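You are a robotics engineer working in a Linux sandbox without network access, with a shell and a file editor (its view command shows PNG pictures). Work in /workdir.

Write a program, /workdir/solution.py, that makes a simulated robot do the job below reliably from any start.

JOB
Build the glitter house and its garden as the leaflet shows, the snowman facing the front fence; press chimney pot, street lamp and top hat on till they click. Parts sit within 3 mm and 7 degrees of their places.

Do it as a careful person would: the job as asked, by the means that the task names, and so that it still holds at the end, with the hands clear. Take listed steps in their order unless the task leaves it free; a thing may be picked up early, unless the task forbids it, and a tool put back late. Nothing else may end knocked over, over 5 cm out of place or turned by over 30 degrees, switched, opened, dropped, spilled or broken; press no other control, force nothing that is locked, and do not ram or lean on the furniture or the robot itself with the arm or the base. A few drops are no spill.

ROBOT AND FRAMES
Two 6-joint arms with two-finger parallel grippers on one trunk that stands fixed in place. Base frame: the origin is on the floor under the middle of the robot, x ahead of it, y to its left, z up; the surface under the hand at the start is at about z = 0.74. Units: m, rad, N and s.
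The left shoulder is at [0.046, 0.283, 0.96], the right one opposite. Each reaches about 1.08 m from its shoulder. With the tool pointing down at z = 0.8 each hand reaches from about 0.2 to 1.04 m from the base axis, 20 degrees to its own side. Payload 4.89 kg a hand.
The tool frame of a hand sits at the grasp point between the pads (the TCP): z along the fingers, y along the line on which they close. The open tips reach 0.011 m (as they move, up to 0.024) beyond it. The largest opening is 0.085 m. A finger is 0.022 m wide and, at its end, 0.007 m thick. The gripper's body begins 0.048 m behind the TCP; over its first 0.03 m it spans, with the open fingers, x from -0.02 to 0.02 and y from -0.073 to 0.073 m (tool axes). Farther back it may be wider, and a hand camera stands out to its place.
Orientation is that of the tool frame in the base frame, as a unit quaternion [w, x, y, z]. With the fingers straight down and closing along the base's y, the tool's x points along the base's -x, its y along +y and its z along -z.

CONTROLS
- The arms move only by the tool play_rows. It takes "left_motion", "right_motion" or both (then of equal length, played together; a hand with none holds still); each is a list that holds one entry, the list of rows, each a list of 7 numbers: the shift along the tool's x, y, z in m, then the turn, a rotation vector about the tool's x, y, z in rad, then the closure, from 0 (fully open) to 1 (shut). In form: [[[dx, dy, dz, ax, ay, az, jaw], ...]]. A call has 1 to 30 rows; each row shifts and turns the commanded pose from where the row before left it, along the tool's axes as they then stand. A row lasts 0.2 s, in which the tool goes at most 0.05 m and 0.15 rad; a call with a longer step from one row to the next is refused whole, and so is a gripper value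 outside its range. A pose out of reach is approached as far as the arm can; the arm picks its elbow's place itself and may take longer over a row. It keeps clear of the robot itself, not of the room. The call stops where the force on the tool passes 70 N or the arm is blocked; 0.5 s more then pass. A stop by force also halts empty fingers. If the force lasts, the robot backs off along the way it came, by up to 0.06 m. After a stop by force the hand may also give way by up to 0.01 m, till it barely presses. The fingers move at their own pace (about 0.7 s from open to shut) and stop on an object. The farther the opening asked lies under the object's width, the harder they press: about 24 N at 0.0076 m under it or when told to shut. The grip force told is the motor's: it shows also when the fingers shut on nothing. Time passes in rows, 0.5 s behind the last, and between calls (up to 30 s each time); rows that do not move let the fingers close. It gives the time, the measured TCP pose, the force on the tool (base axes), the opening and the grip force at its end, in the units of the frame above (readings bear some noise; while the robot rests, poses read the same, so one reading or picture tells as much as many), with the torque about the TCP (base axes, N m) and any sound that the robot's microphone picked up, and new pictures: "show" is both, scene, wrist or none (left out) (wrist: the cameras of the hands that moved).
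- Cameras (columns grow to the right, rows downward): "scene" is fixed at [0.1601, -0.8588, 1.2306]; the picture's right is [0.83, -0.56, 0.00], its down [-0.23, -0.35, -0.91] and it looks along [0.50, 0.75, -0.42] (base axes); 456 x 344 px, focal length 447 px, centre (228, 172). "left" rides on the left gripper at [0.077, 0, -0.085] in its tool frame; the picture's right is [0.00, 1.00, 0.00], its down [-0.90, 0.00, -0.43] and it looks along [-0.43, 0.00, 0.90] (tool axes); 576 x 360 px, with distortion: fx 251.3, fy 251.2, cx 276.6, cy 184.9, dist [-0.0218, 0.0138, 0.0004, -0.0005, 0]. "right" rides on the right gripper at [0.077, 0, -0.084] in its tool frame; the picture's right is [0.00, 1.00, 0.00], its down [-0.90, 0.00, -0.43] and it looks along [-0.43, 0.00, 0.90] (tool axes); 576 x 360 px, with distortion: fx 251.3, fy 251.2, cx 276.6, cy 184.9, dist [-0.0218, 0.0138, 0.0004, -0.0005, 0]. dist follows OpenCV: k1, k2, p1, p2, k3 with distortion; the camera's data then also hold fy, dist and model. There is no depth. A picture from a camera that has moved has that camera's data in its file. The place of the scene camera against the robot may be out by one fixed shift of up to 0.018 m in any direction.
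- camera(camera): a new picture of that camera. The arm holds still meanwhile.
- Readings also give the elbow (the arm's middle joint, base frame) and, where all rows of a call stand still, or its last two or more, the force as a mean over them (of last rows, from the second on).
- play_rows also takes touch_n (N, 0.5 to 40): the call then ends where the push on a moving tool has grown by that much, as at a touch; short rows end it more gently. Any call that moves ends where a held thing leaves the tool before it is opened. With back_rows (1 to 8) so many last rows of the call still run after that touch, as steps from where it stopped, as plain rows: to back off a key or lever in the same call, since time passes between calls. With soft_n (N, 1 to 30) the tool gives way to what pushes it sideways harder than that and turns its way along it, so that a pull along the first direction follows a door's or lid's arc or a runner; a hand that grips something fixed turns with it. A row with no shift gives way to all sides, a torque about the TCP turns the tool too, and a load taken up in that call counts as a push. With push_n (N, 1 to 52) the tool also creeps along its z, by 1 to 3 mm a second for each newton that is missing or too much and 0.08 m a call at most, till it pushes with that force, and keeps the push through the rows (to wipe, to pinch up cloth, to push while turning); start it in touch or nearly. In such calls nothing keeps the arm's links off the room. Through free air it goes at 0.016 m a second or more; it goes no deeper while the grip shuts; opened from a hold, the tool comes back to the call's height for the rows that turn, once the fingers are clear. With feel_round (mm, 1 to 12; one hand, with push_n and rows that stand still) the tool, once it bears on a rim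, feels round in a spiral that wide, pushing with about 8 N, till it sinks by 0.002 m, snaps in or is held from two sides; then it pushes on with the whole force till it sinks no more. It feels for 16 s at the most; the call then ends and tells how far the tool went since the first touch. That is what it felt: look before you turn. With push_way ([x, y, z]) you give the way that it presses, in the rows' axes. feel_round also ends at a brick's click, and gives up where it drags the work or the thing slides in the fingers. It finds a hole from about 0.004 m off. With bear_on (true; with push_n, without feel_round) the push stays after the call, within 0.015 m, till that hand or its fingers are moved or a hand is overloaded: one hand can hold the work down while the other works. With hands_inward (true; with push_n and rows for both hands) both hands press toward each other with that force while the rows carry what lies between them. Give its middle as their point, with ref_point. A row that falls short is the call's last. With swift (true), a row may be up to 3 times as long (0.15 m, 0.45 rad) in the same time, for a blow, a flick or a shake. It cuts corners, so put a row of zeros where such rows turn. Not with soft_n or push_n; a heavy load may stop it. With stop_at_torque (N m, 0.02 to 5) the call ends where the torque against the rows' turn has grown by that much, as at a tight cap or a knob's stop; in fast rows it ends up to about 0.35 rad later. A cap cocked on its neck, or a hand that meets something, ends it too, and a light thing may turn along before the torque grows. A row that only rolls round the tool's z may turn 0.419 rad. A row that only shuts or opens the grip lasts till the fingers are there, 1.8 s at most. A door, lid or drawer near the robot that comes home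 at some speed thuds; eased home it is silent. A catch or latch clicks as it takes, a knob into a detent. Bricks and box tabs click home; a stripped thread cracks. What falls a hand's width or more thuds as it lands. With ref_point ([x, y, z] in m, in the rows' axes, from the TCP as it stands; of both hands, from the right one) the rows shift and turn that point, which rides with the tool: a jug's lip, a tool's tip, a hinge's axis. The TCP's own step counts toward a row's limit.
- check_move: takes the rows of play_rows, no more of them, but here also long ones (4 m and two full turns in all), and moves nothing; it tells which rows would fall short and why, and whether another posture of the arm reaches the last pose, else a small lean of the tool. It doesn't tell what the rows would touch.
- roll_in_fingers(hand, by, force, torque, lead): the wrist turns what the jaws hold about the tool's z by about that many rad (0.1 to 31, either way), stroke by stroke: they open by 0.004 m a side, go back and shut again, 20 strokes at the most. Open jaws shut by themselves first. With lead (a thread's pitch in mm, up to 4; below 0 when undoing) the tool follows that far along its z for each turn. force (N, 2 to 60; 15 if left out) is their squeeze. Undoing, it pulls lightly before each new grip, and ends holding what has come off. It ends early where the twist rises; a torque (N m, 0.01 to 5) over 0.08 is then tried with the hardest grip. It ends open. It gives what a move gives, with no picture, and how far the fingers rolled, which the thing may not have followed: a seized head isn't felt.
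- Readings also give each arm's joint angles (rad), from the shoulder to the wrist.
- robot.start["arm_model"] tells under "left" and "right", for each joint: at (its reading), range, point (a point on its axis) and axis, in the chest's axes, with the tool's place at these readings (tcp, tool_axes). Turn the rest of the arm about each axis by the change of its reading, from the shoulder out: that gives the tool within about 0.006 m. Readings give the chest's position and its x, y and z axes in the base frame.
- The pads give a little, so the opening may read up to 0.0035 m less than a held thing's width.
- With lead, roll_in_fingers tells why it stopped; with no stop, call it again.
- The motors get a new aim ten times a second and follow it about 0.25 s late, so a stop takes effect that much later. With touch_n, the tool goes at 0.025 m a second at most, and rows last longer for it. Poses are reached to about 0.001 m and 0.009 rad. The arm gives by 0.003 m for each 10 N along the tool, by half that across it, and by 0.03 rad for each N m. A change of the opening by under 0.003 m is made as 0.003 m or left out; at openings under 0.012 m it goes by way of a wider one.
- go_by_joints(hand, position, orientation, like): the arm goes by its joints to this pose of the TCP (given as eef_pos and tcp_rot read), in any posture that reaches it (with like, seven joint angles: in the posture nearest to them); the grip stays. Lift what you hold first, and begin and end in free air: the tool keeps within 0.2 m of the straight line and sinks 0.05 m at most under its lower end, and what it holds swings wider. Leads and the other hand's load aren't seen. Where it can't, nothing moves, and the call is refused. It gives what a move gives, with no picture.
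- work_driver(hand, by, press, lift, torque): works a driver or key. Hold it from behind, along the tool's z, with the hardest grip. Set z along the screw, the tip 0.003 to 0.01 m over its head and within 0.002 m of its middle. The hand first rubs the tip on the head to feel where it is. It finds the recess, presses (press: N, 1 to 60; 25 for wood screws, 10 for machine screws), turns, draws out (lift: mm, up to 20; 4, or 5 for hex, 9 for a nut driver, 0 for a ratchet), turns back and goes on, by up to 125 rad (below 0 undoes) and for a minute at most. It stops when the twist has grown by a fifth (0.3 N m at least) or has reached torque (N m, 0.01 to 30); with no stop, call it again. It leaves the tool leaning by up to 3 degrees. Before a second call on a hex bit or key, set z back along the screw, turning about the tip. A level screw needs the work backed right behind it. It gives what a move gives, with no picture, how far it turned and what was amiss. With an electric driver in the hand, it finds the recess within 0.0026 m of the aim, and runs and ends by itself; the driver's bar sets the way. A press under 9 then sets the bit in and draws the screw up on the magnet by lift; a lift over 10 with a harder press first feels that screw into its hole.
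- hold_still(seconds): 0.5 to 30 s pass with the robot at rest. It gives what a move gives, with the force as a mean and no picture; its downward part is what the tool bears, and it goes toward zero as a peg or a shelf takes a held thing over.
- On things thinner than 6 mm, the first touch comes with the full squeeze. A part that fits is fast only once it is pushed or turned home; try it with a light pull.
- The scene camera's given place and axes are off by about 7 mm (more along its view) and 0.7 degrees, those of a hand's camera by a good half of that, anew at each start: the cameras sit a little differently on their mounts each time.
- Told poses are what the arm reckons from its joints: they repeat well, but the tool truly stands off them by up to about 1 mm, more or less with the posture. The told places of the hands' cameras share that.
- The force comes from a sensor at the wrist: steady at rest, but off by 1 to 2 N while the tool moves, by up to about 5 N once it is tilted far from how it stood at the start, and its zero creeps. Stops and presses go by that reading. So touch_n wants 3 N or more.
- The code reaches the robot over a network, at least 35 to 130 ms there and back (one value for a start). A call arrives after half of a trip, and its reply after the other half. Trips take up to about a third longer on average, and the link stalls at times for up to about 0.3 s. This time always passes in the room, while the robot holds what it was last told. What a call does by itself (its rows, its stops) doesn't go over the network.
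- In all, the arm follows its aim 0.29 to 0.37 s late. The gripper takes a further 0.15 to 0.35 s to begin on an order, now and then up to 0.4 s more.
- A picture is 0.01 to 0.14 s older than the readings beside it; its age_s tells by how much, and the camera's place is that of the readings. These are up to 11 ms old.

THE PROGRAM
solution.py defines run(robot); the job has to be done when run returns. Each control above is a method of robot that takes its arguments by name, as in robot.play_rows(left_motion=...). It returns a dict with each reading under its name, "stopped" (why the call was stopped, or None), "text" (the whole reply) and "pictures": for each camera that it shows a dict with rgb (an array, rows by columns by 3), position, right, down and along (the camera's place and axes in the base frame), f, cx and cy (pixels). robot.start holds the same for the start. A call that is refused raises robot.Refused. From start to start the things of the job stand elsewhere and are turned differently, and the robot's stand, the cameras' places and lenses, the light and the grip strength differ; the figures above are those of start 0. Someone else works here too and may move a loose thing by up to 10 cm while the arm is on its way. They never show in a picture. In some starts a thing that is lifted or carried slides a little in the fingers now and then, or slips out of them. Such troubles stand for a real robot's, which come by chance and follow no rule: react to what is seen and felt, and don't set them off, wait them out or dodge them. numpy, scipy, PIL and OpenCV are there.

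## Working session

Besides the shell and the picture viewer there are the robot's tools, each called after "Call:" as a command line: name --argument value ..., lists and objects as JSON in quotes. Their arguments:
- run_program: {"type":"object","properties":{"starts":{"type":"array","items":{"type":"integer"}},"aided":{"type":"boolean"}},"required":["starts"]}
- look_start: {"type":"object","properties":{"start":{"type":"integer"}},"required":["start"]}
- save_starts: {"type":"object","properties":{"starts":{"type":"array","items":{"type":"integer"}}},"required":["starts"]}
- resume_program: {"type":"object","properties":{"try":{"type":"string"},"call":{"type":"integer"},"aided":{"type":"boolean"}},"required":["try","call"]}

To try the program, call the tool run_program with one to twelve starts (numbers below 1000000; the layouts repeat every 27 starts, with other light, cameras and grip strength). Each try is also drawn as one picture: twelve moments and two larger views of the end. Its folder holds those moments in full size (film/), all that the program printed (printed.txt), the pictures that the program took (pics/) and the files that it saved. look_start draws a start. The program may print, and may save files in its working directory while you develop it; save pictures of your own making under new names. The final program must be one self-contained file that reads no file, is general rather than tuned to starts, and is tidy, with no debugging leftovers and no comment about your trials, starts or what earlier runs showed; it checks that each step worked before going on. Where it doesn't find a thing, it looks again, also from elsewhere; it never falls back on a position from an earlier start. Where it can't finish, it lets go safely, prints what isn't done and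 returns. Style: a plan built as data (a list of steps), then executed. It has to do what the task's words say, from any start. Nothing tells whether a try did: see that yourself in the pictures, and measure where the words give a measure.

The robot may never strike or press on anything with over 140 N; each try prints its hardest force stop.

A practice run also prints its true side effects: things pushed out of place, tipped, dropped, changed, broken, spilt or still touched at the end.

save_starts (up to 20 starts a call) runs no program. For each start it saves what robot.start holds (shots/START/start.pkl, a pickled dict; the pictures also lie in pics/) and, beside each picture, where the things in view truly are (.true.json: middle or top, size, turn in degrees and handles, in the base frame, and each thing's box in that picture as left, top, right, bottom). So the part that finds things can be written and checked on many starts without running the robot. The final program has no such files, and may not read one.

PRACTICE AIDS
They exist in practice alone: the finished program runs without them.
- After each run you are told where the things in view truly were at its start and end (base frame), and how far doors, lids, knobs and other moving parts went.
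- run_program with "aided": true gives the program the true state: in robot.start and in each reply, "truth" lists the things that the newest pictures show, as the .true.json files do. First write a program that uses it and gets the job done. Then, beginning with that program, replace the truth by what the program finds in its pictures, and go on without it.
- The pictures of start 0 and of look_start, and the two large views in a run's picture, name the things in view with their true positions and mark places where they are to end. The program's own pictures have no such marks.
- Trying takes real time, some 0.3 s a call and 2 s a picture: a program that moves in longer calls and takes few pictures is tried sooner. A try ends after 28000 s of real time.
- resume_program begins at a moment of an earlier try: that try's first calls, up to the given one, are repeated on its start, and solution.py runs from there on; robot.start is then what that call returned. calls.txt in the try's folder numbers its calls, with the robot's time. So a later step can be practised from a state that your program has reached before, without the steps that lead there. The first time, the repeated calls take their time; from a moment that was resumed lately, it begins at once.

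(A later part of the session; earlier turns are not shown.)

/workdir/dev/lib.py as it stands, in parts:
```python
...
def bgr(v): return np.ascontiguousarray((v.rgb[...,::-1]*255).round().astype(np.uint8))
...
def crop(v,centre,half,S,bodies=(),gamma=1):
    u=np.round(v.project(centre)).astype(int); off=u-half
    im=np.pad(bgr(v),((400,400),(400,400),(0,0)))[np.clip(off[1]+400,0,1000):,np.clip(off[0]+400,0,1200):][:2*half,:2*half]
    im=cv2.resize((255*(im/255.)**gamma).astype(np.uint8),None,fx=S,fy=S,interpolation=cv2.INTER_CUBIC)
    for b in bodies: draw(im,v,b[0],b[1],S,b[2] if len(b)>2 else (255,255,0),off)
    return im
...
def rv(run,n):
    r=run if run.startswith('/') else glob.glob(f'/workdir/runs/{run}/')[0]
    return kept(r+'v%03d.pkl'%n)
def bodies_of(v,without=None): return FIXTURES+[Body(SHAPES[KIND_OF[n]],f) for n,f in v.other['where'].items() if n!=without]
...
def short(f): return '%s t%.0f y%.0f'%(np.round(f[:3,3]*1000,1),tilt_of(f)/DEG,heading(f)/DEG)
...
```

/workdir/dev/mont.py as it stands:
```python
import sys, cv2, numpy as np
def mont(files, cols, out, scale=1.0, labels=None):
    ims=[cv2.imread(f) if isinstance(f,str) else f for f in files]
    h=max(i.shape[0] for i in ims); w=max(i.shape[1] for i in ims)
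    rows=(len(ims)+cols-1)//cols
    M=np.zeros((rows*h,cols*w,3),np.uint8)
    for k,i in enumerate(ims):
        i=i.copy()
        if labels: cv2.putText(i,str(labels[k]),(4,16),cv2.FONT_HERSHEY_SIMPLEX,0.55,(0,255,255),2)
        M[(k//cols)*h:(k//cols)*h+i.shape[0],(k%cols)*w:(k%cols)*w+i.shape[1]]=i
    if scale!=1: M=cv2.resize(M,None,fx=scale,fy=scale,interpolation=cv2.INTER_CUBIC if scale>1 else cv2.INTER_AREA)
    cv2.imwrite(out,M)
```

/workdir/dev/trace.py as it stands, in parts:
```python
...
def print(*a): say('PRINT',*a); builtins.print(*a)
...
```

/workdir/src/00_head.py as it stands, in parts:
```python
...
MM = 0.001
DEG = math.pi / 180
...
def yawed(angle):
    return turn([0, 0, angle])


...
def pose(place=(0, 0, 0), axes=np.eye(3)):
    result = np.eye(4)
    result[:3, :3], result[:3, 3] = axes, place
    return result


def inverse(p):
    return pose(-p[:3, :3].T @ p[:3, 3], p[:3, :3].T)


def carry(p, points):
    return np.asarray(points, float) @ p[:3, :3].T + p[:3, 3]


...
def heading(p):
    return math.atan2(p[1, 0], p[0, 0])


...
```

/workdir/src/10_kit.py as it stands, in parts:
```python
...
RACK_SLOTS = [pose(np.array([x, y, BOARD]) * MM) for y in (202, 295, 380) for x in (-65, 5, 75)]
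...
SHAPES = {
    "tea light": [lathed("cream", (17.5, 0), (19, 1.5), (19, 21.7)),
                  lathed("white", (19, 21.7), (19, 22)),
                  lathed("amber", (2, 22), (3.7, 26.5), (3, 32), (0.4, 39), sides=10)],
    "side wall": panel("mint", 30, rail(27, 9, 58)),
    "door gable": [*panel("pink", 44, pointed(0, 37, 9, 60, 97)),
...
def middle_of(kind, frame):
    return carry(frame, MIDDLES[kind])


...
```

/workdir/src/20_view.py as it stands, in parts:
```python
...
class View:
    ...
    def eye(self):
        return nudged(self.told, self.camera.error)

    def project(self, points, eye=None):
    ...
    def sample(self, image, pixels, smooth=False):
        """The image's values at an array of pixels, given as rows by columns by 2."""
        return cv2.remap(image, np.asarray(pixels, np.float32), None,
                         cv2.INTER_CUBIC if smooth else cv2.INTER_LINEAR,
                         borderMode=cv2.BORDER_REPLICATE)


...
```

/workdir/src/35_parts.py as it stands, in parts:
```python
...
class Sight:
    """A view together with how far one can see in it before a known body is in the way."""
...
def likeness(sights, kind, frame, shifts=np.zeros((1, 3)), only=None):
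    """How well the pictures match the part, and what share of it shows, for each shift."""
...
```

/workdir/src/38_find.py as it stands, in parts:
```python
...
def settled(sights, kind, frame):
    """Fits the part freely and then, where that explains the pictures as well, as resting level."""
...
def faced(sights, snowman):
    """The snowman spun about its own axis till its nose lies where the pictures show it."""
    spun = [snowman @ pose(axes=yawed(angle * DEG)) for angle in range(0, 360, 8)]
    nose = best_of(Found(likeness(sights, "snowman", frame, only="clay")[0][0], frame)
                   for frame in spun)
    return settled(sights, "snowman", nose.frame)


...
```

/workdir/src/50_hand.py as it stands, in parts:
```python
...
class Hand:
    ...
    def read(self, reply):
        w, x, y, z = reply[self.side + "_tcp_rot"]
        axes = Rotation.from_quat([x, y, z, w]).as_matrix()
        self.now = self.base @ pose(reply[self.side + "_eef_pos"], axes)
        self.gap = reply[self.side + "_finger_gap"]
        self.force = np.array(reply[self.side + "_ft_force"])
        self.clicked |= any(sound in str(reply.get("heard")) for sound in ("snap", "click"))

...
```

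```bash
cd /workdir; cat dev/trace.py dev/sum.py dev/lib.py dev/resume.py dev/ed.py dev/build.sh; ls runs | tail -20; nproc; free -g
```

```text
import pickle, json, builtins, time, traceback
np.set_printoptions(suppress=True, linewidth=200, precision=1)
_out=open('log.txt','w'); _S=dict(n=0,calls=0,truth=[],t=0,b=None,t0=time.time())
def say(*a): builtins.print('[%d %.0f %.0f]'%(_S['calls'],_S['t'],time.time()-_S['t0']),*a,file=_out,flush=True)
def print(*a): say('PRINT',*a); builtins.print(*a)
NAMES={'side wall':'side wall','back gable':'back gable','door gable':'door gable','garden gate':'gate','picket fence':'fence','small glitter tree':'small tree','tall glitter tree':'tall tree','battery tea light':'tea light','glitter roof':'roof','snowman':'snowman','chimney pot':'chimney pot','street lamp':'street lamp','top hat':'top hat'}
def _things(rep):
    tr=rep.get('truth'); return (tr['things'] if isinstance(tr,dict) else tr) or []
class Spy:
    def __init__(s,robot): s.r=robot; s.start=robot.start; s.Refused=robot.Refused; _S['start']=robot.start
    def __getattr__(s,k):
        def call(**a):
            rep=getattr(s.r,k)(**a); _S['calls']+=1; _S['t']=rep.get('time',_S['t']); _S['rep']=rep
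            if k=='camera': _S['truth']=_things(rep)
            if rep.get('heard'): say('  heard',rep['heard'])
            st=rep.get('stopped')
            if st and 'as much as was asked' not in st: say('  stopped',st[:150])
            if k=='play_rows' and ('short' in rep['text'] or 'reach' in rep['text']): say('  text',[l[:200] for l in rep['text'].split('\n') if 'short' in l])
            return rep
        return call
def vs(kind,frame):
    h=_S['b'].hand; f=inverse(h.base)@frame; c=middle_of(kind,f); ts=[t for t in _S['truth'] if NAMES.get(t['name'])==kind]
    if not ts: return '-'
    t=min(ts,key=lambda t:np.linalg.norm(c-t['centre'])); n=max(KINDS[kind].turns,1)
    return 'err %s tilt %.1f/%.1f'%((c-t['centre'])*1000,tilt_of(f)/DEG,t['tilt'])+(' yaw %.1f'%(wrapped((heading(f)-(t['yaw']+90)*DEG)*n)/n/DEG) if KINDS[kind].turns else '')
def short(f): return '%s t%.0f y%.0f'%(f[:3,3]*1000,tilt_of(f)/DEG,heading(f)/DEG)
def wrap(owner,name,after=None,before=None):
    old=getattr(owner,name) if not isinstance(owner,dict) else owner[name]
    def new(*a,**k):
        if before: before(*a,**k)
        r=old(*a,**k)
        if after: after(r,*a,**k)
        return r
    if isinstance(owner,dict): owner[name]=new
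    else: setattr(owner,name,new)
def keep(v,h):
    b=_S['b']; _S['n']+=1; v.no=_S['n']
    pickle.dump(dict(rgb=(v.rgb*255).round().astype(np.uint8),position=v.told[:3,3],right=v.told[:3,0],down=v.told[:3,1],along=v.told[:3,2],f=v.focal[0],fy=v.focal[1],cx=v.centre[0],cy=v.centre[1],dist=v.dist,error=v.camera.error,white=v.camera.white,tool=v.tool,gap=v.gap,other=dict(base=h.base,side=h.side,where=dict(b.where),truth=_S['truth'],done=set(b.done),call=_S['calls'])),open('v%03d.pkl'%v.no,'wb'))
wrap(Hand,'view',keep)
wrap(Builder,'__init__',lambda r,b,rob:_S.update(b=b))
wrap(globals(),'calibrate',lambda r,*a:say('cal share %.2f'%r[1],short(r[0]),a[0][0].camera.error[:3]*1000))
wrap(Bench,'search',lambda r,b,views,step,*a:say('search v%d'%views[0].no,step.name,'%.2f'%r,short(b.where[step.name]) if step.name in b.where else None))
wrap(Bench,'contradicts',lambda r,b,views,name:r and say('CONTRADICTS v%d'%views[0].no,name))
_sc={}
wrap(globals(),'judged',lambda r,*a:_sc.__setitem__(r.frame[:3,:3].tobytes()+r.frame[:2,3].tobytes(),r.score))
wrap(Bench,'look_closely',lambda r,b,step,*a:say('close v%d'%(_S['n']-1),step.name,*(['NONE'] if r is None else ['%.2f'%_sc.get(r[:3,:3].tobytes()+r[:2,3].tobytes(),-1),short(r),vs(step.kind,r)])))
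wrap(globals(),'seen_in_hand',lambda r,s,kind,f:say('inhand v%d'%s.view.no,kind,'%.2f'%r.score,'moved',(middle_of(kind,r.frame)-middle_of(kind,f))*1000,'| prior',vs(kind,f),'| fit',vs(kind,r.frame)) or pickle.dump((kind,f),open('h%03d.pkl'%s.view.no,'wb')))
wrap(Builder,'pick',lambda r,b,step,m,rel:say('picked gap %.1f f %.0f'%(b.hand.gap*1000,_S['rep'][b.hand.side+'_gripper_force'])),lambda b,step,m,rel:say('move %.1f take %.1f lean %.0f open %.0f leave %.1f lean %.0f open %.0f'%(m.cost,m.take.cost,angle_between(m.take.tool[:3,2],-UP)/DEG,m.take.opening*1000,m.leave.cost,angle_between(m.leave.tool[:3,2],-UP)/DEG,m.leave.opening*1000),'to',short(m.leave.tool@m.held)))
wrap(Builder,'enter',lambda r,b,*a:_S.update(seat=None),lambda b,held,stop:_S.update(seat=stop.frame@inverse(held),seat2=stop.frame@inverse(held)))
wrap(Hand,'feel_to',lambda r,h,goal,*a,**k:(r or _S.get('seat') is not None) and say('  touch' if r else '  free',(h.now-(goal if _S.get('seat') is None else _S['seat']))[:3,3]*1000,h.force))
wrap(Hand,'push',lambda r,h,f,**k:say('  push',f,*k,(h.now-_S['seat2'])[:3,3]*1000,h.force))
wrap(Hand,'confirms',lambda r,h,t:r or say('  BARRED',short(t),_S['rep']['text'][:150]))
wrap(Builder,'refit',lambda r,b,s,step,f:len(s)>2 and say('inspect',step.name,'%.2f'%r.score,b.seated(step,r.frame),short(r.frame)))
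wrap(Builder,'carry_out',None,lambda b,step:(say('== STEP',step.name),pickle.dump(dict(where=b.where,done=b.done,clicked=b.clicked,side=b.hand.side,hands={s:(h.base,h.camera.error,h.camera.white,h.aim,h.jaw) for s,h in b.hands.items()},call=_S['calls'],start={k:_S['start'][k] for k in ('arm_model','chest position','chest axes')}),open('state_%s.pkl'%step.name.replace(' ','_'),'wb'))))
_run=run
def run(robot):
    try: _run(Spy(robot))
    except Exception: say(traceback.format_exc()); builtins.print('CRASH',traceback.format_exc()[-300:])
    say('END')
# anomalies in run logs: sum.py 026
import sys,glob,re
for r in sorted(glob.glob(f'/workdir/runs/{sys.argv[1]}*/'),key=lambda r:int(r[:-1].split('start')[1])):
    L=open(r+'log.txt').read().split('\n'); steps=[]; cur=['init',[]]
    for l in L:
        if '== STEP' in l: steps.append(cur); cur=[l.split('STEP ')[1],[]]
        cur[1].append(l)
    steps.append(cur); o=[]
    for name,ls in steps:
        t='\n'.join(ls); c=lambda w:len(re.findall(w,t)); f=[]
        if c('] move ')>1: f.append('%dmv'%c('] move '))
        if c('] search')>(8 if name=='init' else 0) and name!='init': f.append('%dse'%c('] search'))
        if c('  touch')>2+c('] move '): f.append('%dto'%c('  touch'))
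        if c('PRINT') and not c('PRINT The house'): f.append('%dP'%c('PRINT'))
        if c('BARRED'): f.append('%dB'%c('BARRED'))
        if c('NONE'): f.append('%dN'%c('NONE'))
        if name in('chimney pot','street lamp','top hat') and not c('heard snap'): f.append('NOSNAP')
        sc=[float(x) for x in re.findall(r'close v\d+ [a-z ]+ (\d\.\d\d)',t)]
        if sc and min(sc)<0.38: f.append('sc%.2f'%min(sc))
        if f: o.append(name+':'+','.join(f))
    ins=[m for m in re.findall(r'inspect ([a-z ]+) (\S+) (\w+)','\n'.join(L)) if float(m[1])<0.25 or m[2]!='True']
    print(r.split('/')[-2],L[-2].split(']')[0]+']',' | '.join(o),'INSP',*['%s %s %s;'%m for m in ins])
import glob, sys, os, pickle, json, time
sys.path.insert(0,'/workdir/dev')
from mont import mont
for _f in sorted(glob.glob('/workdir/src/[0-9]*.py')): exec(compile(open(_f).read(),_f,'exec'))
np.set_printoptions(suppress=True, linewidth=200, precision=3)
def load_pic(f):
    j=json.load(open(f[:-4]+'.json')); j['rgb']=cv2.imread(f)[...,::-1]; return j
def truth(s):
    T={}
    for c in ('scene','right','left'):
        for t in json.load(open(f'/workdir/shots/{s}/pics/000_{c}.true.json'))['things']: T[(t['name'],tuple(t['centre']))]=t
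    return list(T.values())
def true_kit(s):
    g=[t for t in truth(s) if t['name']=='garden gate'][0]['centre']; return pose([g[0]+0.065,g[1]-0.202,0.762])
def kept(f,base=np.eye(4)):
    d=pickle.load(open(f,'rb')); c=Camera(); c.error=d['error']; c.white=d.get('white'); v=View(d,c,base,base@d['tool'],d['gap']); v.other=d.get('other'); return v
def bgr(v): return np.ascontiguousarray((v.rgb[...,::-1]*255).round().astype(np.uint8))
def rect(v,o,ex,ey,w,h,res):
    a,b=np.meshgrid((np.arange(int(w/res))+.5)*res-w/2,(np.arange(int(h/res))+.5)*res-h/2)
    return v.sample(bgr(v),v.project(np.array(o)+a[...,None]*np.array(ex)+b[...,None]*np.array(ey)),True)
from vis import grid
def lastrun(): return sorted(glob.glob('/workdir/runs/*/'))[-1]
def draw(im,v,pieces,frame,S=1,col=(0,255,0),off=(0,0)):
    for p in pieces:
        P=carry(frame,p.corners)
        h=ConvexHull(p.corners); 
        es=set()
        for k,(s,nb) in enumerate(zip(h.simplices,h.neighbors)):
            for j in range(3):
                n1,n2=h.equations[k],h.equations[nb[j]]
                e=carry(inverse(frame),v.eye[:3,3]); f1=n1[:3]@e+n1[3]>0; f2=n2[:3]@e+n2[3]>0
                if f1!=f2 or (f1 and n1[:3]@n2[:3]<0.5 and p.colour is None): es.add(tuple(sorted(np.delete(s,j))))
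        for a,b in es:
            L=P[a]+np.linspace(0,1,20)[:,None]*(P[b]-P[a]); L=L[carry(inverse(v.eye),L)[:,2]>0.03]
            q=carry(inverse(v.eye),L); L=L[np.hypot(q[:,0],q[:,1])<1.6*q[:,2]]
            if len(L)>1: cv2.polylines(im,[np.round(((v.project(L)-off+.5)*S-.5)*8).astype(np.int32)],False,col,1,cv2.LINE_AA,3)
    return im
def crop(v,centre,half,S,bodies=(),gamma=1):
    u=np.round(v.project(centre)).astype(int); off=u-half
    im=np.pad(bgr(v),((400,400),(400,400),(0,0)))[np.clip(off[1]+400,0,1000):,np.clip(off[0]+400,0,1200):][:2*half,:2*half]
    im=cv2.resize((255*(im/255.)**gamma).astype(np.uint8),None,fx=S,fy=S,interpolation=cv2.INTER_CUBIC)
    for b in bodies: draw(im,v,b[0],b[1],S,b[2] if len(b)>2 else (255,255,0),off)
    return im
NAMES={'side wall':'side wall','back gable':'back gable','door gable':'door gable','garden gate':'gate','picket fence':'fence','small glitter tree':'small tree','tall glitter tree':'tall tree','battery tea light':'tea light','glitter roof':'roof','snowman':'snowman','chimney pot':'chimney pot','street lamp':'street lamp','top hat':'top hat'}
DATA=sorted(glob.glob('/workdir/runs/01[23]_start*/'),key=lambda r:int(r[:-1].split('start')[1]))
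def sno(r): return int(r.rstrip('/').split('start')[1])
def data(r):
    d=json.load(open(r+'truth.json')); return np.array(d['kr']),np.array(d['kl']),d['things']
def views_of(r,names,side='right'):
    kr,kl,T=data(r); k=kr if side=='right' else kl
    W=plate_white([kept(r+f'cal_{side}{i}.pkl') for i in range(4)],k); vs=[kept(r+n+'.pkl',inverse(k)) for n in names]
    for v in vs: v.camera.white=W
    return vs
def vs_truth(kind,frame,T):
    c=carry(frame,MIDDLES[kind]); ts=[t for t in T if NAMES.get(t['name'])==kind]
    if not ts: return None
    t=min(ts,key=lambda t:np.linalg.norm(c-t['centre'])); 
    return (c-t['centre'])*1000,tilt_of(frame)/DEG,t['tilt'],wrapped((heading(frame)-(t['yaw']+90)*DEG)*max(KINDS[kind].turns,1))/max(KINDS[kind].turns,1)/DEG if KINDS[kind].turns else 0
def rv(run,n):
    r=run if run.startswith('/') else glob.glob(f'/workdir/runs/{run}/')[0]
    return kept(r+'v%03d.pkl'%n)
def bodies_of(v,without=None): return FIXTURES+[Body(SHAPES[KIND_OF[n]],f) for n,f in v.other['where'].items() if n!=without]
class Rob:
    def check_move(s,**k): return {'text':'every row is in reach'}
def restore(run,step):
    st=pickle.load(open(f'/workdir/runs/{run}/state_{step.replace(" ","_")}.pkl','rb'))
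    rob=Rob(); rob.start=pickle.load(open('/workdir/shots/%d/start.pkl'%(int(run.split('start')[1])%27),'rb')); rob.start.update(st.get('start',{}))
    b=Builder(rob); b.where,b.done=st['where'],st['done']
    for s,(base,err,white,aim,jaw) in st['hands'].items():
        h=b.hands[s]; h.work_in(inverse(base)); h.camera.error,h.camera.white,h.aim,h.jaw=err,white,aim,jaw
    s=[p for p in PLAN if p.name==step][0]; b.hand=b.hands[s.side]
    return b,s
def short(f): return '%s t%.0f y%.0f'%(np.round(f[:3,3]*1000,1),tilt_of(f)/DEG,heading(f)/DEG)
def desc(m):
    if not m.take: return 'NONE'
    def e(b): return '%.1f/l%d/o%d'%(b.cost,angle_between(b.tool[:3,2],-UP)/DEG,b.opening*1000-m.width*1000)
    return '%.1f(%s>%s)'%(m.cost,e(m.take),e(m.leave))
# usage: resume.py run "step name" [extra tail file] -> builds solution.py that resumes at this step; prints the call
import sys,pickle,base64,subprocess,os
run,step=sys.argv[1:3]
st=pickle.load(open(f'/workdir/runs/{run}/state_{step.replace(" ","_")}.pkl','rb'))
if 'start' not in st:
    d=pickle.load(open('/workdir/shots/%s/start.pkl'%run.split('start')[1],'rb')); st['start']={k:d[k] for k in ('arm_model','chest position','chest axes')}
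tail='''
import base64
_ST=pickle.loads(base64.b64decode(%r))
def restored(b):
    b.where,b.done,b.clicked=_ST['where'],_ST['done'],_ST['clicked']
    for s,(base,err,white,aim,jaw) in _ST['hands'].items():
        h=b.hands[s]; h.work_in(inverse(base)); h.camera.error,h.camera.white,h.aim,h.jaw=err,white,aim,jaw
    b.hand=b.hands[_ST['side']]; _S['calls']=_ST['call']
    for k,v in _ST.get('extra',{}).items(): setattr(b,k,v)
Builder.find_plate=restored
_run2=run
def run(robot):
    robot.start.update(_ST['start']); _run2(robot)
_co=Builder.carry_out
class _Enough(Exception): pass
def _carry(b,step):
    if step.name not in b.done: _co(b,step)
    if step.name==%r: raise _Enough()
Builder.carry_out=_carry
'''%(base64.b64encode(pickle.dumps(st)).decode(),os.environ.get('UNTIL',''))
open('/tmp/tail.py','w').write(tail)
subprocess.run(['/workdir/dev/build.sh','dev/trace.py','/tmp/tail.py',*sys.argv[3:]],check=True)
print('call',st['call'])
def sub(f,a,b,n=1):
    f=f if f.startswith('/') else [x for x in __import__('glob').glob('/workdir/src/'+f+'*')][0]
    s=open(f).read(); assert a in s,(f,a); open(f,'w').write(s.replace(a,b) if n==0 else s.replace(a,b,n))
def between(f,a,b,new):
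    f=f if f.startswith('/') else [x for x in __import__('glob').glob('/workdir/src/'+f+'*')][0]
    s=open(f).read(); i=s.index(a); j=s.index(b,i) if b else len(s); open(f,'w').write(s[:i]+new+s[j:])
#!/bin/bash
cd /workdir; cat src/[0-9]*.py "$@" > solution.py; python3 -m py_compile solution.py
022_start10
023_start1
023_start11
023_start2
023_start3
024_start1
024_start3
025_start13
025_start14
025_start5
025_start6
025_start7
026_start11
026_start12
026_start16
026_start2
026_start3
026_start4
026_start8
026_start9
2
               total        used        free      shared  buff/cache   available
Mem:               3           0           3           0           0           3
Swap:              0           0           0
```

```bash
cd /workdir; cp -r src bak/src_026; python3 dev/sum.py 026 | cut -c1-200 | head -150
```

```text
026_start2 [717 1704 2046] tea light:2mv,1se,1P INSP snowman 0.44 False;
026_start3 [738 1695 2047] init:1N | right wall:1se | door gable:2se,1N | chimney pot:2mv | middle fence:2mv,1se,1P INSP
026_start4 [757 1704 2119] init:1N,sc0.31 | door gable:2se,1N | top hat:18to,1P | side fence:sc0.33 INSP
026_start8 [991 2505 2995] init:2N | tea light:2mv | right wall:2se,1N | left wall:3se,2N | door gable:3se,2N | back gable:2se,1N | left tree:2mv | street lamp:2B | top hat:2mv,1se,1P | gate:1se | rig
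026_start9 [759 1748 2163] tea light:2mv | back gable:4se,14P,3N,sc0.37 INSP back gable 0.02 True;
026_start11 [739 1640 1927] right wall:1se | left wall:1se | chimney pot:2mv,8to | street lamp:2mv INSP
026_start12 [690 1472 1756] back gable:2mv,1P | roof:4to | tall tree:1se,1P INSP
026_start16 [878 2129 2672] init:2N | right wall:3se,2N | left wall:3se,2N | door gable:3se,2N | back gable:3se,2N | street lamp:2mv | snowman:2mv | side fence:sc0.37 INSP
```

```bash
cd /workdir; grep -n -E "STEP|search|CONTRA|close|PRINT" runs/026_start16/log.txt | cut -c1-170 | head -70
```

```text
2:[23 46 43] search v6 roof 0.83 [  76.1 -233.5  -17.6] t6 y84
3:[23 46 55] search v6 tall tree 0.75 [-113.3 -428.2  -13. ] t0 y-1
4:[23 46 72] search v6 back tree 0.78 [-120.4 -354.   -13. ] t0 y1
5:[23 46 86] search v6 left tree 0.77 [-119.4 -117.   -13. ] t0 y-1
6:[23 46 97] search v6 snowman 0.47 [ -59.4 -270.2  -13. ] t0 y2
7:[23 46 99] search v6 street lamp 0.63 [  58.7 -416.1   -6. ] t91 y94
8:[23 46 104] search v6 tea light 0.53 [ -44.5 -218.1  -13. ] t0 y0
9:[23 46 106] search v6 chimney pot 0.44 [-110.  -209.9    3.1] t180 y-180
10:[23 46 107] search v6 top hat 0.50 [  22.7 -433.1  -13. ] t0 y1
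11:[28 77 130] close v10 chimney pot 0.49 [-110.9 -210.2  -12.9] t0 y-2 err [ 1.1 -0.   0.3] tilt 0.0/0.0
13:[46 118 166] search v16 door gable 0.71 [  4.3 202.  -13. ] t0 y0
14:[46 118 167] search v16 back gable 0.68 [ 74.4 202.  -13. ] t0 y0
15:[46 118 169] search v16 right wall 0.60 [ 74.2 294.9 -13. ] t0 y-0
16:[46 118 170] search v16 left wall 0.59 [  4.3 295.3 -13. ] t0 y-0
17:[46 118 171] search v16 gate 0.65 [-65.6 201.9 -13. ] t0 y0
18:[46 118 173] search v16 right fence 0.51 [-65.6 295.4 -13. ] t0 y0
19:[46 118 235] search v16 middle fence 0.42 [90.4 72.3  3.8] t22 y-179
20:[46 118 284] search v16 left fence 0.41 [-65.6 380.3 -13. ] t0 y0
21:[46 118 338] search v16 side fence 0.38 [  4.2 380.3 -13. ] t0 y0
22:[51 159 368] close v20 middle fence NONE
23:[51 159 384] search v16 middle fence 0.36 [144.4 415.7 -34.1] t26 y179
24:[58 188 406] close v22 middle fence NONE
25:[65 204 419] close v24 left fence 0.51 [-65.8 380.  -13. ] t0 y-0 err [ 1.2  0.8 -0.2] tilt 0.0/0.0 yaw -0.1
26:[70 216 429] close v26 side fence 0.55 [  4.2 380.1 -13. ] t0 y-0 err [ 1.2  0.7 -0.2] tilt 0.0/0.0 yaw -0.1
27:[76 226 459] search v28 middle fence 0.33 [ 74.9 380.1 -13. ] t0 y-0
28:[81 250 477] close v31 middle fence 0.62 [ 74.2 380.4 -13. ] t0 y-0 err [ 1.1  0.9 -0.2] tilt 0.0/0.0 yaw -0.1
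29:[81 250 477] == STEP tea light
30:[89 272 497] close v34 tea light 0.71 [ -44.4 -218.1  -12.9] t0 y-4 err [ 1.5 -0.1 -0.3] tilt 0.2/0.0
35:[112 316 550] close v38 tea light 0.50 [39.5 30.6 -9.7] t1 y2 err [ 1.1  0.1 -1.1] tilt 0.8/0.0
36:[112 316 550] == STEP right wall
37:[115 326 559] CONTRADICTS v40 middle fence
38:[123 344 588] search v41 middle fence 0.39 [91.2 58.9  2.3] t22 y178
39:[128 369 609] close v45 middle fence NONE
40:[128 369 624] search v41 middle fence 0.33 [162.2 474.7 -15.1] t29 y-92
41:[134 397 646] close v47 middle fence NONE
42:[141 417 675] search v49 middle fence 0.34 [ 74.8 380.2 -13. ] t0 y0
43:[146 438 692] close v52 middle fence 0.70 [ 74.4 380.2 -13. ] t0 y-0 err [ 1.3  0.7 -0.2] tilt 0.0/0.0 yaw -0.1
44:[154 460 708] close v54 right wall 0.58 [ 74.5 294.7 -13. ] t0 y0 err [1.3 0.2 0.5] tilt 0.0/0.0 yaw -0.1
54:[185 517 792] close v58 right wall 0.61 [39.9 -4.6 -9. ] t0 y90 err [ 1.  -0.   0.5] tilt 0.0/0.0 yaw -0.1
55:[185 517 792] == STEP left wall
56:[187 522 797] CONTRADICTS v60 middle fence
57:[195 541 827] search v61 middle fence 0.41 [94.3 18.7  8.3] t28 y165
58:[205 582 866] close v67 middle fence NONE
59:[205 582 881] search v61 middle fence 0.41 [94.3 18.7  8.3] t28 y165
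60:[214 624 922] close v71 middle fence NONE
61:[221 644 954] search v73 middle fence 0.33 [ 74.8 380.1 -13. ] t0 y-0
62:[226 669 972] close v76 middle fence 0.61 [ 74.4 380.2 -13. ] t0 y-0 err [ 1.4  0.7 -0.2] tilt 0.0/0.0 yaw -0.1
63:[232 689 989] close v78 left wall 0.58 [  4.6 295.1 -13. ] t0 y0 err [1.3 0.7 0.5] tilt 0.0/0.0 yaw -0.1
72:[260 741 1062] close v82 left wall 0.58 [39.4 64.2 -9. ] t0 y90 err [0.6 0.8 0.5] tilt 0.0/0.0 yaw -0.1
73:[260 741 1062] == STEP door gable
74:[262 746 1068] CONTRADICTS v84 middle fence
75:[270 765 1100] search v85 middle fence 0.35 [142.5 420.8 -33.1] t26 y-178
76:[275 790 1121] close v89 middle fence NONE
77:[275 790 1140] search v85 middle fence 0.32 [160.7 470.8 -10.8] t30 y-99
78:[280 819 1167] close v91 middle fence NONE
79:[287 839 1200] search v93 middle fence 0.35 [ 74.7 380.1 -13. ] t0 y-0
80:[292 861 1216] close v96 middle fence 0.60 [ 74.4 380.2 -13. ] t0 y-0 err [ 1.4  0.8 -0.2] tilt 0.0/0.0 yaw -0.1
81:[298 882 1231] close v98 door gable 0.70 [  4.7 201.9 -13. ] t0 y0 err [1.3 0.6 0. ] tilt 0.0/0.0 yaw -0.1
91:[328 933 1300] close v102 door gable 0.62 [10.9 30.2 -9. ] t0 y-0 err [ 1.1 -0.1  0. ] tilt 0.0/0.0 yaw -0.1
92:[328 933 1300] == STEP back gable
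93:[330 937 1304] CONTRADICTS v104 middle fence
94:[338 956 1335] search v105 middle fence 0.35 [141.3 421.3 -33.3] t27 y177
95:[343 982 1355] close v109 middle fence NONE
96:[343 982 1376] search v105 middle fence 0.33 [160.1 474.1 -15.1] t29 y-98
97:[348 1011 1403] close v111 middle fence NONE
98:[355 1031 1430] search v113 middle fence 0.36 [ 75. 380. -13.] t0 y0
99:[360 1055 1447] close v116 middle fence 0.60 [ 74.4 380.2 -13. ] t0 y-0 err [ 1.4  0.7 -0.2] tilt 0.0/0.0 yaw -0.1
100:[366 1074 1460] close v118 back gable 0.62 [ 74.8 202.  -13. ] t0 y0 err [1.4 0.5 0. ] tilt 0.0/0.0 yaw -0.1
109:[393 1126 1538] close v122 back gable 0.57 [70.5 29.7 -9. ] t0 y-0 err [0.7 1.2 0. ] tilt 0.0/0.0 yaw -0.1
110:[393 1126 1538] == STEP roof
```

```bash
cd /workdir; cat dev/f1.py dev/f2.py dev/py
```

```text
# fence scores at known places
from lib import *
R='024_start1'
for n,name in ((128,'right fence'),(132,'right fence'),(135,'middle fence'),(139,'middle fence'),(145,'middle fence'),(159,'middle fence')):
    vs=[rv(R,n),rv(R,n+1)]; w=vs[0].other['where'][name]; S=[Sight(v,bodies_of(v,name)) for v in vs]
    t=time.time(); f=settled(S,'fence',w); print(n,'%.2f %.2f'%(likeness(S,'fence',w)[0][0],f.score),'slot %.2f'%in_slot(S,'fence',w).score,short(w),short(f.frame),'%.1fs'%(time.time()-t))
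    print('    y:',[round(float(likeness(S,'fence',shifted(w,[0,d*MM,0]))[0][0]),2) for d in (-12,-6,-2,-1,0,1,2,6,12)],'z:',[round(float(likeness(S,'fence',shifted(w,[0,0,d*MM]))[0][0]),2) for d in (-4,-2,2,4,9)])
# search for dropped fences in the recorded surveys
from lib import *
from multiprocessing import Pool
import re
cv2.setNumThreads(1)
def err(f,v):
    ts=[(carry(v.other['base'],t['centre']),t) for t in v.other['truth'] if t['name']=='picket fence']
    c=middle_of('fence',f); p,t=min(ts,key=lambda a:np.linalg.norm(a[0]-c))
    return 'e%s t%d/%d'%(((c-p)*1000).round().astype(int),tilt_of(f)/DEG,t['tilt'])
def one(R):
    log=open(f'/workdir/runs/{R}/log.txt').read(); out=[R]
    for y,ns in re.findall(r'survey (\S+) (\[.*\])',log):
        y=float(y); vs=[rv(R,n) for n in eval(ns)]; bodies=bodies_of(vs[0]); o=[]; t0=time.time()
        for k in range(3):
            S=[Sight(v,bodies) for v in vs]
            spots=colour_spots(S,'fence',(-0.155,0.16),(y-0.28,y+0.26),4)
            F=[f for f in recognise(S,'fence',spots) if not overlaps('fence',f.frame,bodies[len(FIXTURES):])]
            if not F: break
            o.append('%.2f %s'%(F[0].score,err(F[0].frame,vs[0]))); pickle.dump(F[0].frame,open('/tmp/f_%s_%d_%d.pkl'%(R,y*100,k),'wb')); bodies=bodies+[Body(SHAPES['fence'],F[0].frame)]
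            if k==0: o.append('spots '+' '.join(str((s[:2]*1000).round().astype(int)) for s in spots))
        out.append(' y%.2f %.0fs '%(y,time.time()-t0)+' | '.join(o))
    for c,ns in re.findall(r'closeup \[(.*?)\] .*? (\[.*\])',log):
        c=np.array(c.split(),float)*MM; vs=[rv(R,n) for n in eval(ns)]; S=[Sight(v,bodies_of(v)) for v in vs]
        spots=colour_spots(S,'fence',(c[0]-0.04,c[0]+0.06),(c[1]-0.06,c[1]+0.04),1); F=recognise(S,'fence',spots)
        out.append('   close %s '%(c*1000).round()+' | '.join('%.2f %s'%(f.score,err(f.frame,vs[0])) for f in F[:3]))
    return '\n'.join(out)
if __name__=='__main__':
    with Pool(2) as p:
        for o in p.imap(one,['025_start%d'%s for s in (5,6,7,13,14)]): print(o,flush=True)
#!/bin/bash
export OMP_NUM_THREADS=1 OPENBLAS_NUM_THREADS=1; PYTHONPATH=$PYTHONPATH:/workdir/dev exec python3 "$@"
```

```bash
cd /workdir/dev; cat > g1.py <<'E'
from lib import *
R='026_start16'; ims=[]
for n in (40,16,17,18,19,31):
    v=rv(R,n); f=RACK_SLOTS[8]
    ims.append(crop(v,middle_of('fence',f),45,4)); 
    S=[Sight(v,bodies_of(v,'middle fence'))]
    print(n,likeness(S,'fence',f))
cv2.imwrite('/workdir/v/a.png',np.vstack([np.hstack(ims[:3]),np.hstack(ims[3:])]))
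E
./py g1.py
```

```text
40 (array([0.122]), array([0.578]))
16 (array([0.068]), array([0.182]))
17 (array([0.175]), array([0.577]))
18 (array([0.183]), array([0.587]))
19 (array([0.34]), array([0.284]))
31 (array([0.445]), array([0.601]))
```

View /workdir/v/a.png

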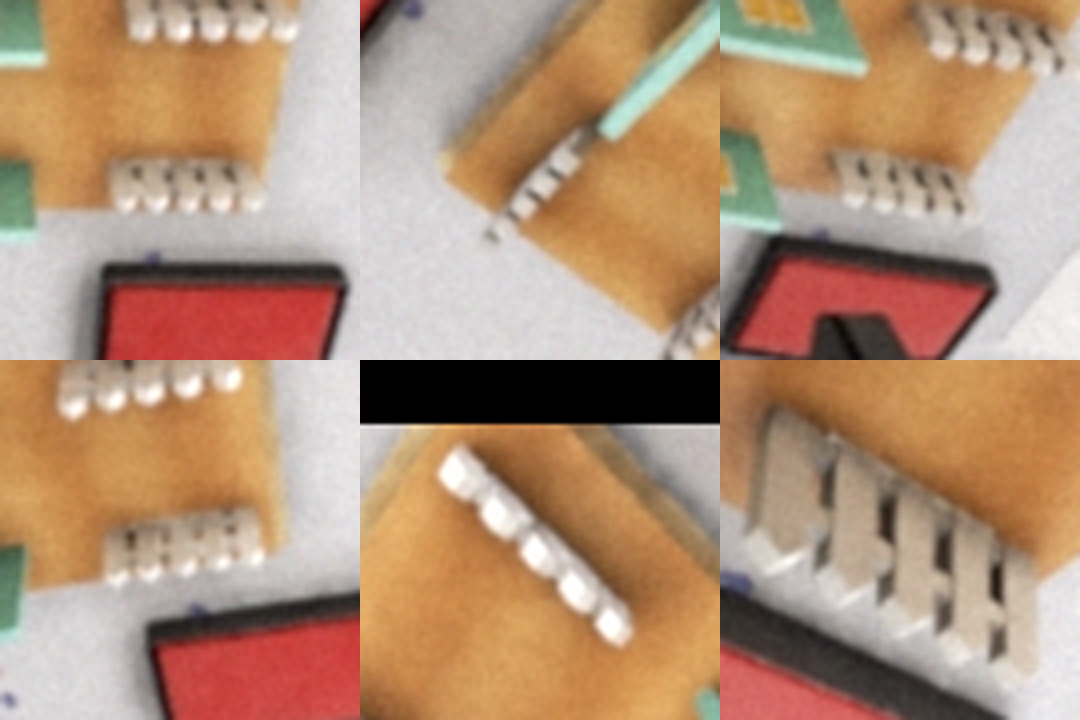

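```bash
cd /workdir; for s in 9 8 2; do echo "--- $s"; sed -n '/inspect tea/,$p' runs/026_start$s/log.txt | cut -c1-170 | head -44; done; grep -h "close.*snowman" runs/026_*/log.txt | cut -c1-150
```

```text
--- 9
--- 8
--- 2
[507 1124 1332] close v120 snowman 0.55 [ -60.4 -269.1  -12.8] t1 y-1 err [-0.8  0.9  1.7] tilt 1.1/0.0 yaw -0.9
[529 1170 1386] close v124 snowman 0.57 [ -3.9 -77.2  -9.6] t1 y-0 err [-0.8  0.9  0.9] tilt 0.8/0.0 yaw 0.8
[460 976 1194] close v109 snowman 0.59 [ -59.8 -269.4  -12.9] t0 y1 err [-0.2  0.9  0.2] tilt 0.5/0.0 yaw 0.6
[482 1023 1245] close v113 snowman 0.54 [ -3.4 -75.9  -9. ] t0 y1 err [0.3 0.5 0.1] tilt 0.0/0.0 yaw 1.4
[611 1566 2011] close v172 snowman 0.60 [ -59.6 -269.8  -12.8] t1 y-3 err [ 1.6 -0.   0.8] tilt 0.8/0.0 yaw -3.0
[634 1616 2067] close v176 snowman 0.51 [ -2.8 -75.8  -9. ] t0 y5 err [1.5 0.1 0.6] tilt 0.0/0.0 yaw 2.6
[658 1660 2120] close v180 snowman 0.51 [ -3.3 -75.2  -9. ] t0 y2 err [ 2.  -0.3  0.6] tilt 0.0/0.0 yaw 4.2
[28 78 131] close v10 snowman 0.56 [ -59.5 -270.1  -13. ] t0 y-2 err [-0.5  0.6  0.7] tilt 0.0/0.0 yaw -1.9
[453 1032 1258] close v114 snowman 0.56 [ -59.5 -270.   -13. ] t0 y-3 err [-0.5  0.8  0.7] tilt 0.0/0.0 yaw -3.2
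[475 1079 1307] close v118 snowman 0.52 [ -3.6 -75.9  -9. ] t0 y3 err [-0.2  0.7  0.7] tilt 0.0/0.0 yaw 0.2
[687 1570 1892] close v167 snowman 0.53 [ -3.8 -76.3  -9. ] t0 y4 err [-0.4  0.3  0.7] tilt 0.0/0.0 yaw -1.7
[694 1606 1939] close v170 snowman 0.51 [ -3.9 -76.4  -9. ] t0 y5 err [-0.5  0.2  0.7] tilt 0.0/0.0 yaw -1.4
[701 1636 1973] close v173 snowman 0.52 [ -3.8 -76.1  -9. ] t0 y4 err [-0.4  0.6  0.7] tilt 0.0/0.0 yaw -1.8
[708 1666 2005] close v176 snowman 0.53 [ -3.8 -76.1  -9. ] t0 y8 err [-0.4  0.6  0.7] tilt 0.0/0.0 yaw 2.3
[715 1695 2039] close v179 snowman 0.54 [ -3.9 -76.3  -9. ] t0 y4 err [-0.5  0.3  0.7] tilt 0.0/0.0 yaw -2.6
[480 1113 1400] close v119 snowman 0.61 [ -58.7 -269.7  -12.9] t1 y-1 err [-0.1  0.6  0.8] tilt 0.7/0.0 yaw -1.8
[504 1162 1454] close v123 snowman 0.48 [ -3.4 -75.4  -9. ] t0 y4 err [0.1 0.8 0.7] tilt 0.0/0.0 yaw 2.5
[443 1050 1300] close v112 snowman 0.58 [ -59.2 -270.   -13. ] t0 y-3 err [ 0.  -1.2  0.7] tilt 0.0/0.0 yaw -2.8
[468 1105 1368] close v116 snowman 0.54 [ -3.5 -75.1  -9. ] t0 y4 err [ 0.3 -0.5  0.7] tilt 0.0/0.0 yaw 1.7
[28 81 138] close v10 snowman 0.55 [ -59.2 -262.8  -11.8] t6 y54 err [-1.4 -1.9  1.1] tilt 5.8/0.0 yaw 1.7
[634 1632 2033] close v172 snowman 0.56 [ -56.  -258.8  -13. ] t0 y51 err [ 0.1 -0.4  0. ] tilt 0.0/0.0 yaw -0.8
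[656 1681 2088] close v176 snowman 0.52 [ -4.1 -76.   -9.4] t0 y1 err [-0.7 -0.7 -0.3] tilt 0.1/0.0 yaw 0.7
[28 79 138] close v10 snowman 0.46 [ -59.6 -271.   -13. ] t0 y-2 err [ 1.6 -1.1  1.4] tilt 0.0/0.0 yaw -2.3
[474 1077 1417] close v112 snowman 0.54 [ -60.4 -271.9  -12.6] t2 y-1 err [ 1.2 -1.   1.9] tilt 2.1/0.0 yaw -1.3
[496 1124 1466] close v116 snowman 0.54 [ -3.4 -76.   -9.7] t1 y2 err [ 1.2 -0.   0.7] tilt 0.5/0.0 yaw 1.2
```

```bash
cd /workdir/dev; cat > g2.py <<'E'
from lib import *
ims=[]
for R,ns in (('026_start2',(114,115,118,119)),('026_start16',(172,173,176,177))):
  row=[]
  for n in ns:
    v=rv(R,n); 
    t=[t for t in v.other['truth'] if t['name']=='snowman'][0]
    vs=[rv(R,n//2*2),rv(R,n//2*2+1)]; S=[Sight(u,bodies_of(u,'snowman')) for u in vs]
    f=faced(S,settled(S,'snowman',v.other['where']['snowman']).frame).frame
    print(n,short(f),t['yaw']+90,heading(v.other['base'])/DEG)
    row.append(np.vstack([crop(v,carry(f,[0,0,.038]),40,4),crop(v,carry(f,[0,0,.038]),40,4,[(SHAPES['snowman'],f)])]))
  ims.append(np.hstack(row))
cv2.imwrite('/workdir/v/a.png',np.vstack(ims))
E
./py g2.py; cd ..; sed -n '/STEP snowman/,/STEP gate/p' runs/026_start2/log.txt | cut -c1-170
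```

```text
114 [ -59.5 -270.   -13. ] t0 y-3 0.0 0.11921731683887805
115 [ -59.5 -270.   -13. ] t0 y-3 0.0 0.11921731683887805
118 [ -3.6 -75.9  -9. ] t0 y3 3.0 0.11921731683887805
119 [ -3.6 -75.9  -9. ] t0 y3 3.0 0.11921731683887805
172 [ -59.6 -269.7  -13.7] t1 y-3 0.0 0.12444846146368807
173 [ -59.6 -269.7  -13.7] t1 y-3 0.0 0.12444846146368807
176 [ -2.8 -75.8  -9. ] t0 y5 2.0 0.12444846146368807
177 [ -2.8 -75.8  -9. ] t0 y5 2.0 0.12444846146368807
[446 1013 1242] == STEP snowman
[453 1032 1258] close v114 snowman 0.56 [ -59.5 -270.   -13. ] t0 y-3 err [-0.5  0.8  0.7] tilt 0.0/0.0 yaw -3.2
[455 1032 1265] move 0.4 take 0.1 lean 0 open 44 leave 0.1 lean 0 open 42 to [ -4. -76.  -9.] t0 y-0
[461 1054 1280] picked gap 26.0 f 23
[465 1058 1285] inhand v117 snowman 0.42 moved [-0.2  0.2 -0. ] | prior err [-0.9 -0.1  0.1] tilt 0.1/0.0 yaw -3.0 | fit err [-1.1  0.1  0.1] tilt 0.4/0.0 yaw -3.0
[468 1065 1294]   touch [-0.7 -0.1  0. ] [1.  0.2 0.7]
[475 1079 1307] close v118 snowman 0.52 [ -3.6 -75.9  -9. ] t0 y3 err [-0.2  0.7  0.7] tilt 0.0/0.0 yaw 0.2
[475 1079 1307] == STEP top hat
[482 1097 1322] close v121 top hat 0.63 [  31.  -455.7  -10. ] t103 y83 -
[484 1097 1323] move 2.6 take 0.6 lean 63 open 34 leave 0.4 lean 40 open 32 to [ -3.6 -75.9  42. ] t0 y0
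[491 1114 1335] picked gap 15.6 f 21
[495 1122 1345] inhand v124 top hat 0.26 moved [0.2 0.  0.6] | prior - | fit -
[498 1128 1353]   touch [ 1.1 -0.7  7.3] [1.3 2.8 2.3]
[501 1133 1361]   heard snap
[502 1134 1364]   touch [-0.1 -0.9  1. ] [0.4 2.5 1.1]
[509 1149 1377] close v125 top hat 0.66 [ -3.7 -76.3  42.7] t3 y2 -
[509 1149 1377] == STEP gate
[680 1542 1869] == STEP snowman
[687 1570 1892] close v167 snowman 0.53 [ -3.8 -76.3  -9. ] t0 y4 err [-0.4  0.3  0.7] tilt 0.0/0.0 yaw -1.7
[687 1570 1912] PRINT snowman: there is no room to take it
[694 1606 1939] close v170 snowman 0.51 [ -3.9 -76.4  -9. ] t0 y5 err [-0.5  0.2  0.7] tilt 0.0/0.0 yaw -1.4
[694 1606 1950] PRINT snowman: there is no room to take it
[701 1636 1973] close v173 snowman 0.52 [ -3.8 -76.1  -9. ] t0 y4 err [-0.4  0.6  0.7] tilt 0.0/0.0 yaw -1.8
[701 1636 1982] PRINT snowman: there is no room to take it
[708 1666 2005] close v176 snowman 0.53 [ -3.8 -76.1  -9. ] t0 y8 err [-0.4  0.6  0.7] tilt 0.0/0.0 yaw 2.3
[708 1666 2015] PRINT snowman: there is no room to take it
[715 1695 2039] close v179 snowman 0.54 [ -3.9 -76.3  -9. ] t0 y4 err [-0.5  0.3  0.7] tilt 0.0/0.0 yaw -2.6
[717 1704 2046] PRINT The house and its garden are built.
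[717 1704 2046] END
```

View /workdir/v/a.png

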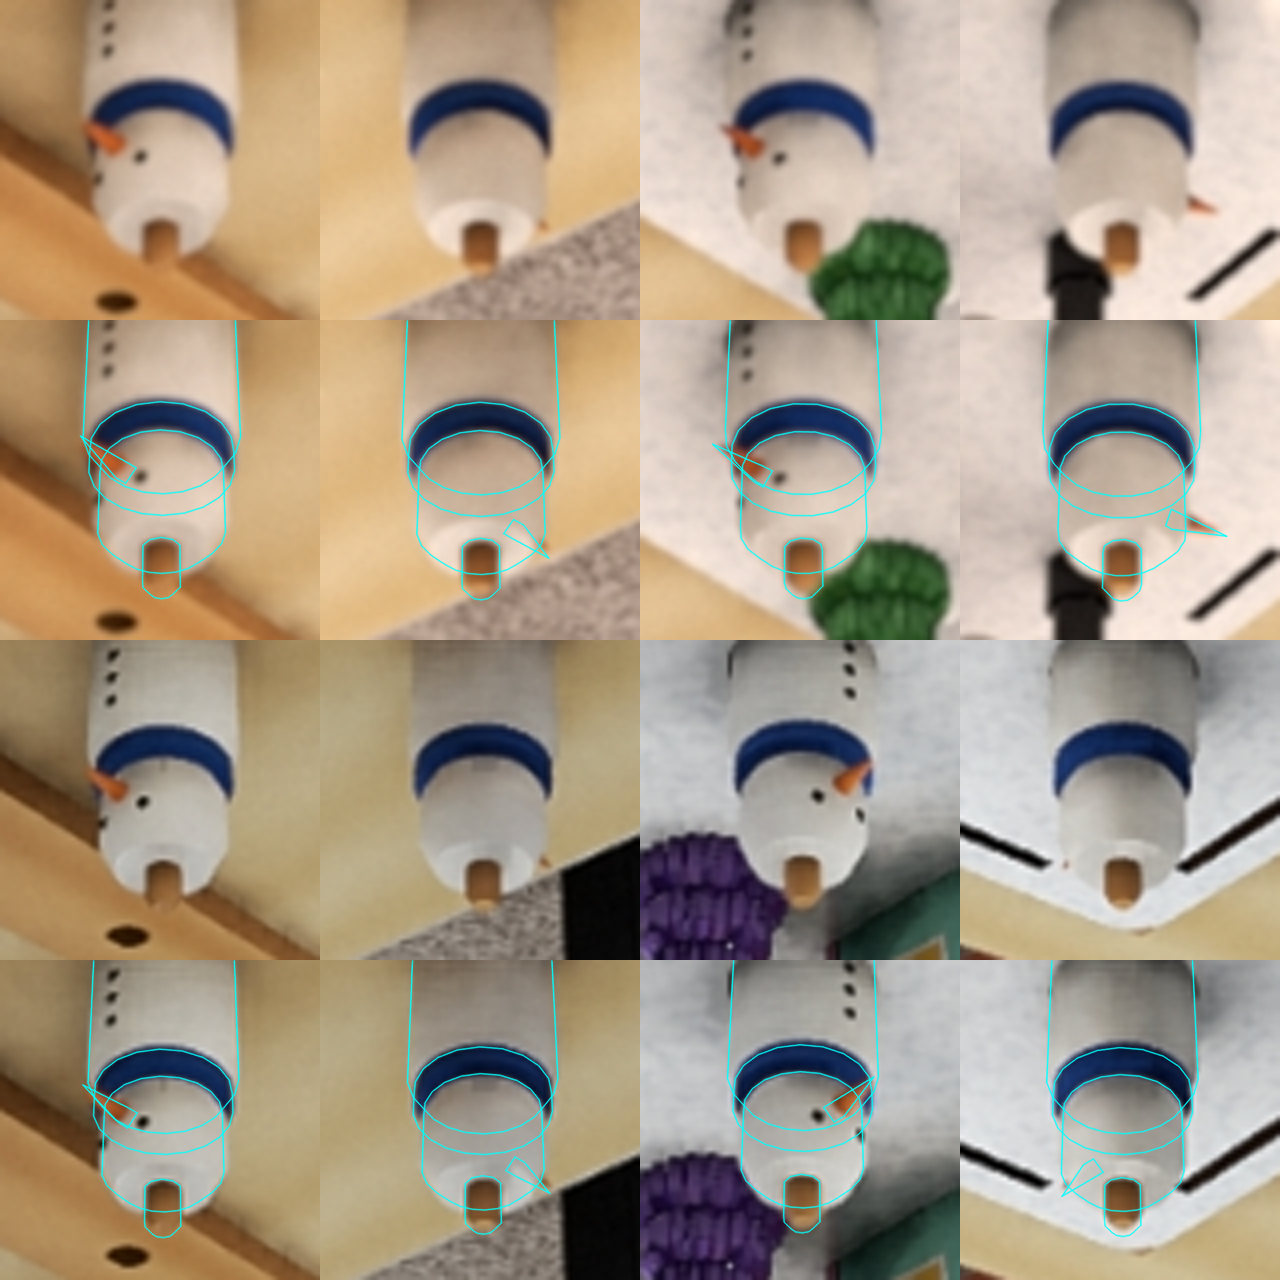

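```bash
cd /workdir/dev; cat > g3.py <<'E'
from lib import *
import re
D=[]
for r in sorted(glob.glob('/workdir/runs/02[346]_*/')):
    for n in re.findall(r'close v(\d+) snowman 0',open(r+'log.txt').read()):
        n=int(n); vs=[rv(r,n),rv(r,n+1)]; v=vs[0]
        t=[t for u in vs for t in u.other['truth'] if t['name']=='snowman']
        if not t or 'top hat' in v.other['done']: continue
        yaw=(t[0]['yaw']+90)*DEG+heading(v.other['base'])
        S=[Sight(u,bodies_of(u,'snowman')) for u in vs]
        f=faced(S,settled(S,'snowman',v.other['where']['snowman']).frame).frame
        D.append((r,n,f,yaw)); print(r[-12:],n,short(f),'true %.1f'%(yaw/DEG))
pickle.dump(D,open('/tmp/snow.pkl','wb'))
rows=[]
for r,n,f,yaw in D[:24:2]:
    g=pose(f[:3,3],yawed(yaw))
    for v in (rv(r,n),rv(r,n+1)):
        e=carry(inverse(g),v.eye[:3,3])
        if e[0]<-0.5*np.hypot(e[0],e[1]):
            a,z=np.meshgrid(np.arange(-60,60,0.5)*DEG,np.arange(55,0,-0.125)); R=np.where(z>34,10.8,13)
            P=np.stack([-R*np.cos(a),R*np.sin(a),z],-1)*MM
            im=v.sample(bgr(v),v.project(carry(g,P)),True)
            for k in range(0,55,5): cv2.line(im,(0,int((55-k)*8)),(12,int((55-k)*8)),(0,0,255),1)
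            for k in (-40,-20,0,20,40): cv2.line(im,(120+2*k,0),(120+2*k,440 if k==0 else 14),(0,0,255),1)
            rows.append(im)
cv2.imwrite('/workdir/v/a.png',np.hstack(rows[:6]))
E
./py g3.py
```

```text
/024_start1/ 10 [ -57.5 -270.6  -13. ] t0 y-3 true 0.4
/024_start1/ 107 [ -58.5 -269.6  -13. ] t0 y-2 true 0.4
/024_start1/ 111 [ -3.4 -76.9  -9. ] t0 y2 true 2.4
026_start11/ 120 [ -60.4 -269.1  -13.7] t1 y-1 true -0.0
026_start11/ 124 [ -3.9 -77.2  -9.6] t1 y-0 true -1.0
026_start12/ 109 [ -59.8 -269.5  -13.4] t0 y1 true 0.1
026_start12/ 113 [ -3.4 -75.9  -9. ] t0 y1 true -0.9
026_start16/ 172 [ -59.6 -269.7  -13.7] t1 y-3 true 0.1
026_start16/ 176 [ -2.8 -75.8  -9. ] t0 y5 true 2.1
026_start16/ 180 [ -3.3 -75.2  -9. ] t0 y2 true -1.9
/026_start2/ 10 [ -59.5 -270.1  -13. ] t0 y-2 true 0.1
/026_start2/ 114 [ -59.5 -270.   -13. ] t0 y-3 true 0.1
/026_start2/ 118 [ -3.6 -75.9  -9. ] t0 y3 true 3.1
/026_start3/ 119 [ -58.7 -269.7  -13.5] t1 y-1 true 0.3
/026_start3/ 123 [ -3.4 -75.4  -9. ] t0 y4 true 1.3
/026_start4/ 112 [ -59.2 -270.   -13. ] t0 y-3 true 0.2
/026_start4/ 116 [ -3.5 -75.1  -9. ] t0 y4 true 2.2
/026_start8/ 10 [ -59.2 -262.8  -12.7] t6 y54 true 52.1
/026_start8/ 172 [ -56.  -258.8  -13. ] t0 y51 true 52.1
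/026_start8/ 176 [ -4.1 -76.   -9.4] t0 y1 true 0.1
/026_start9/ 10 [ -59.6 -271.   -13. ] t0 y-2 true 0.0
/026_start9/ 112 [ -60.5 -272.   -13.8] t2 y-1 true 0.0
/026_start9/ 116 [ -3.4 -76.   -9.7] t1 y2 true 1.0
```

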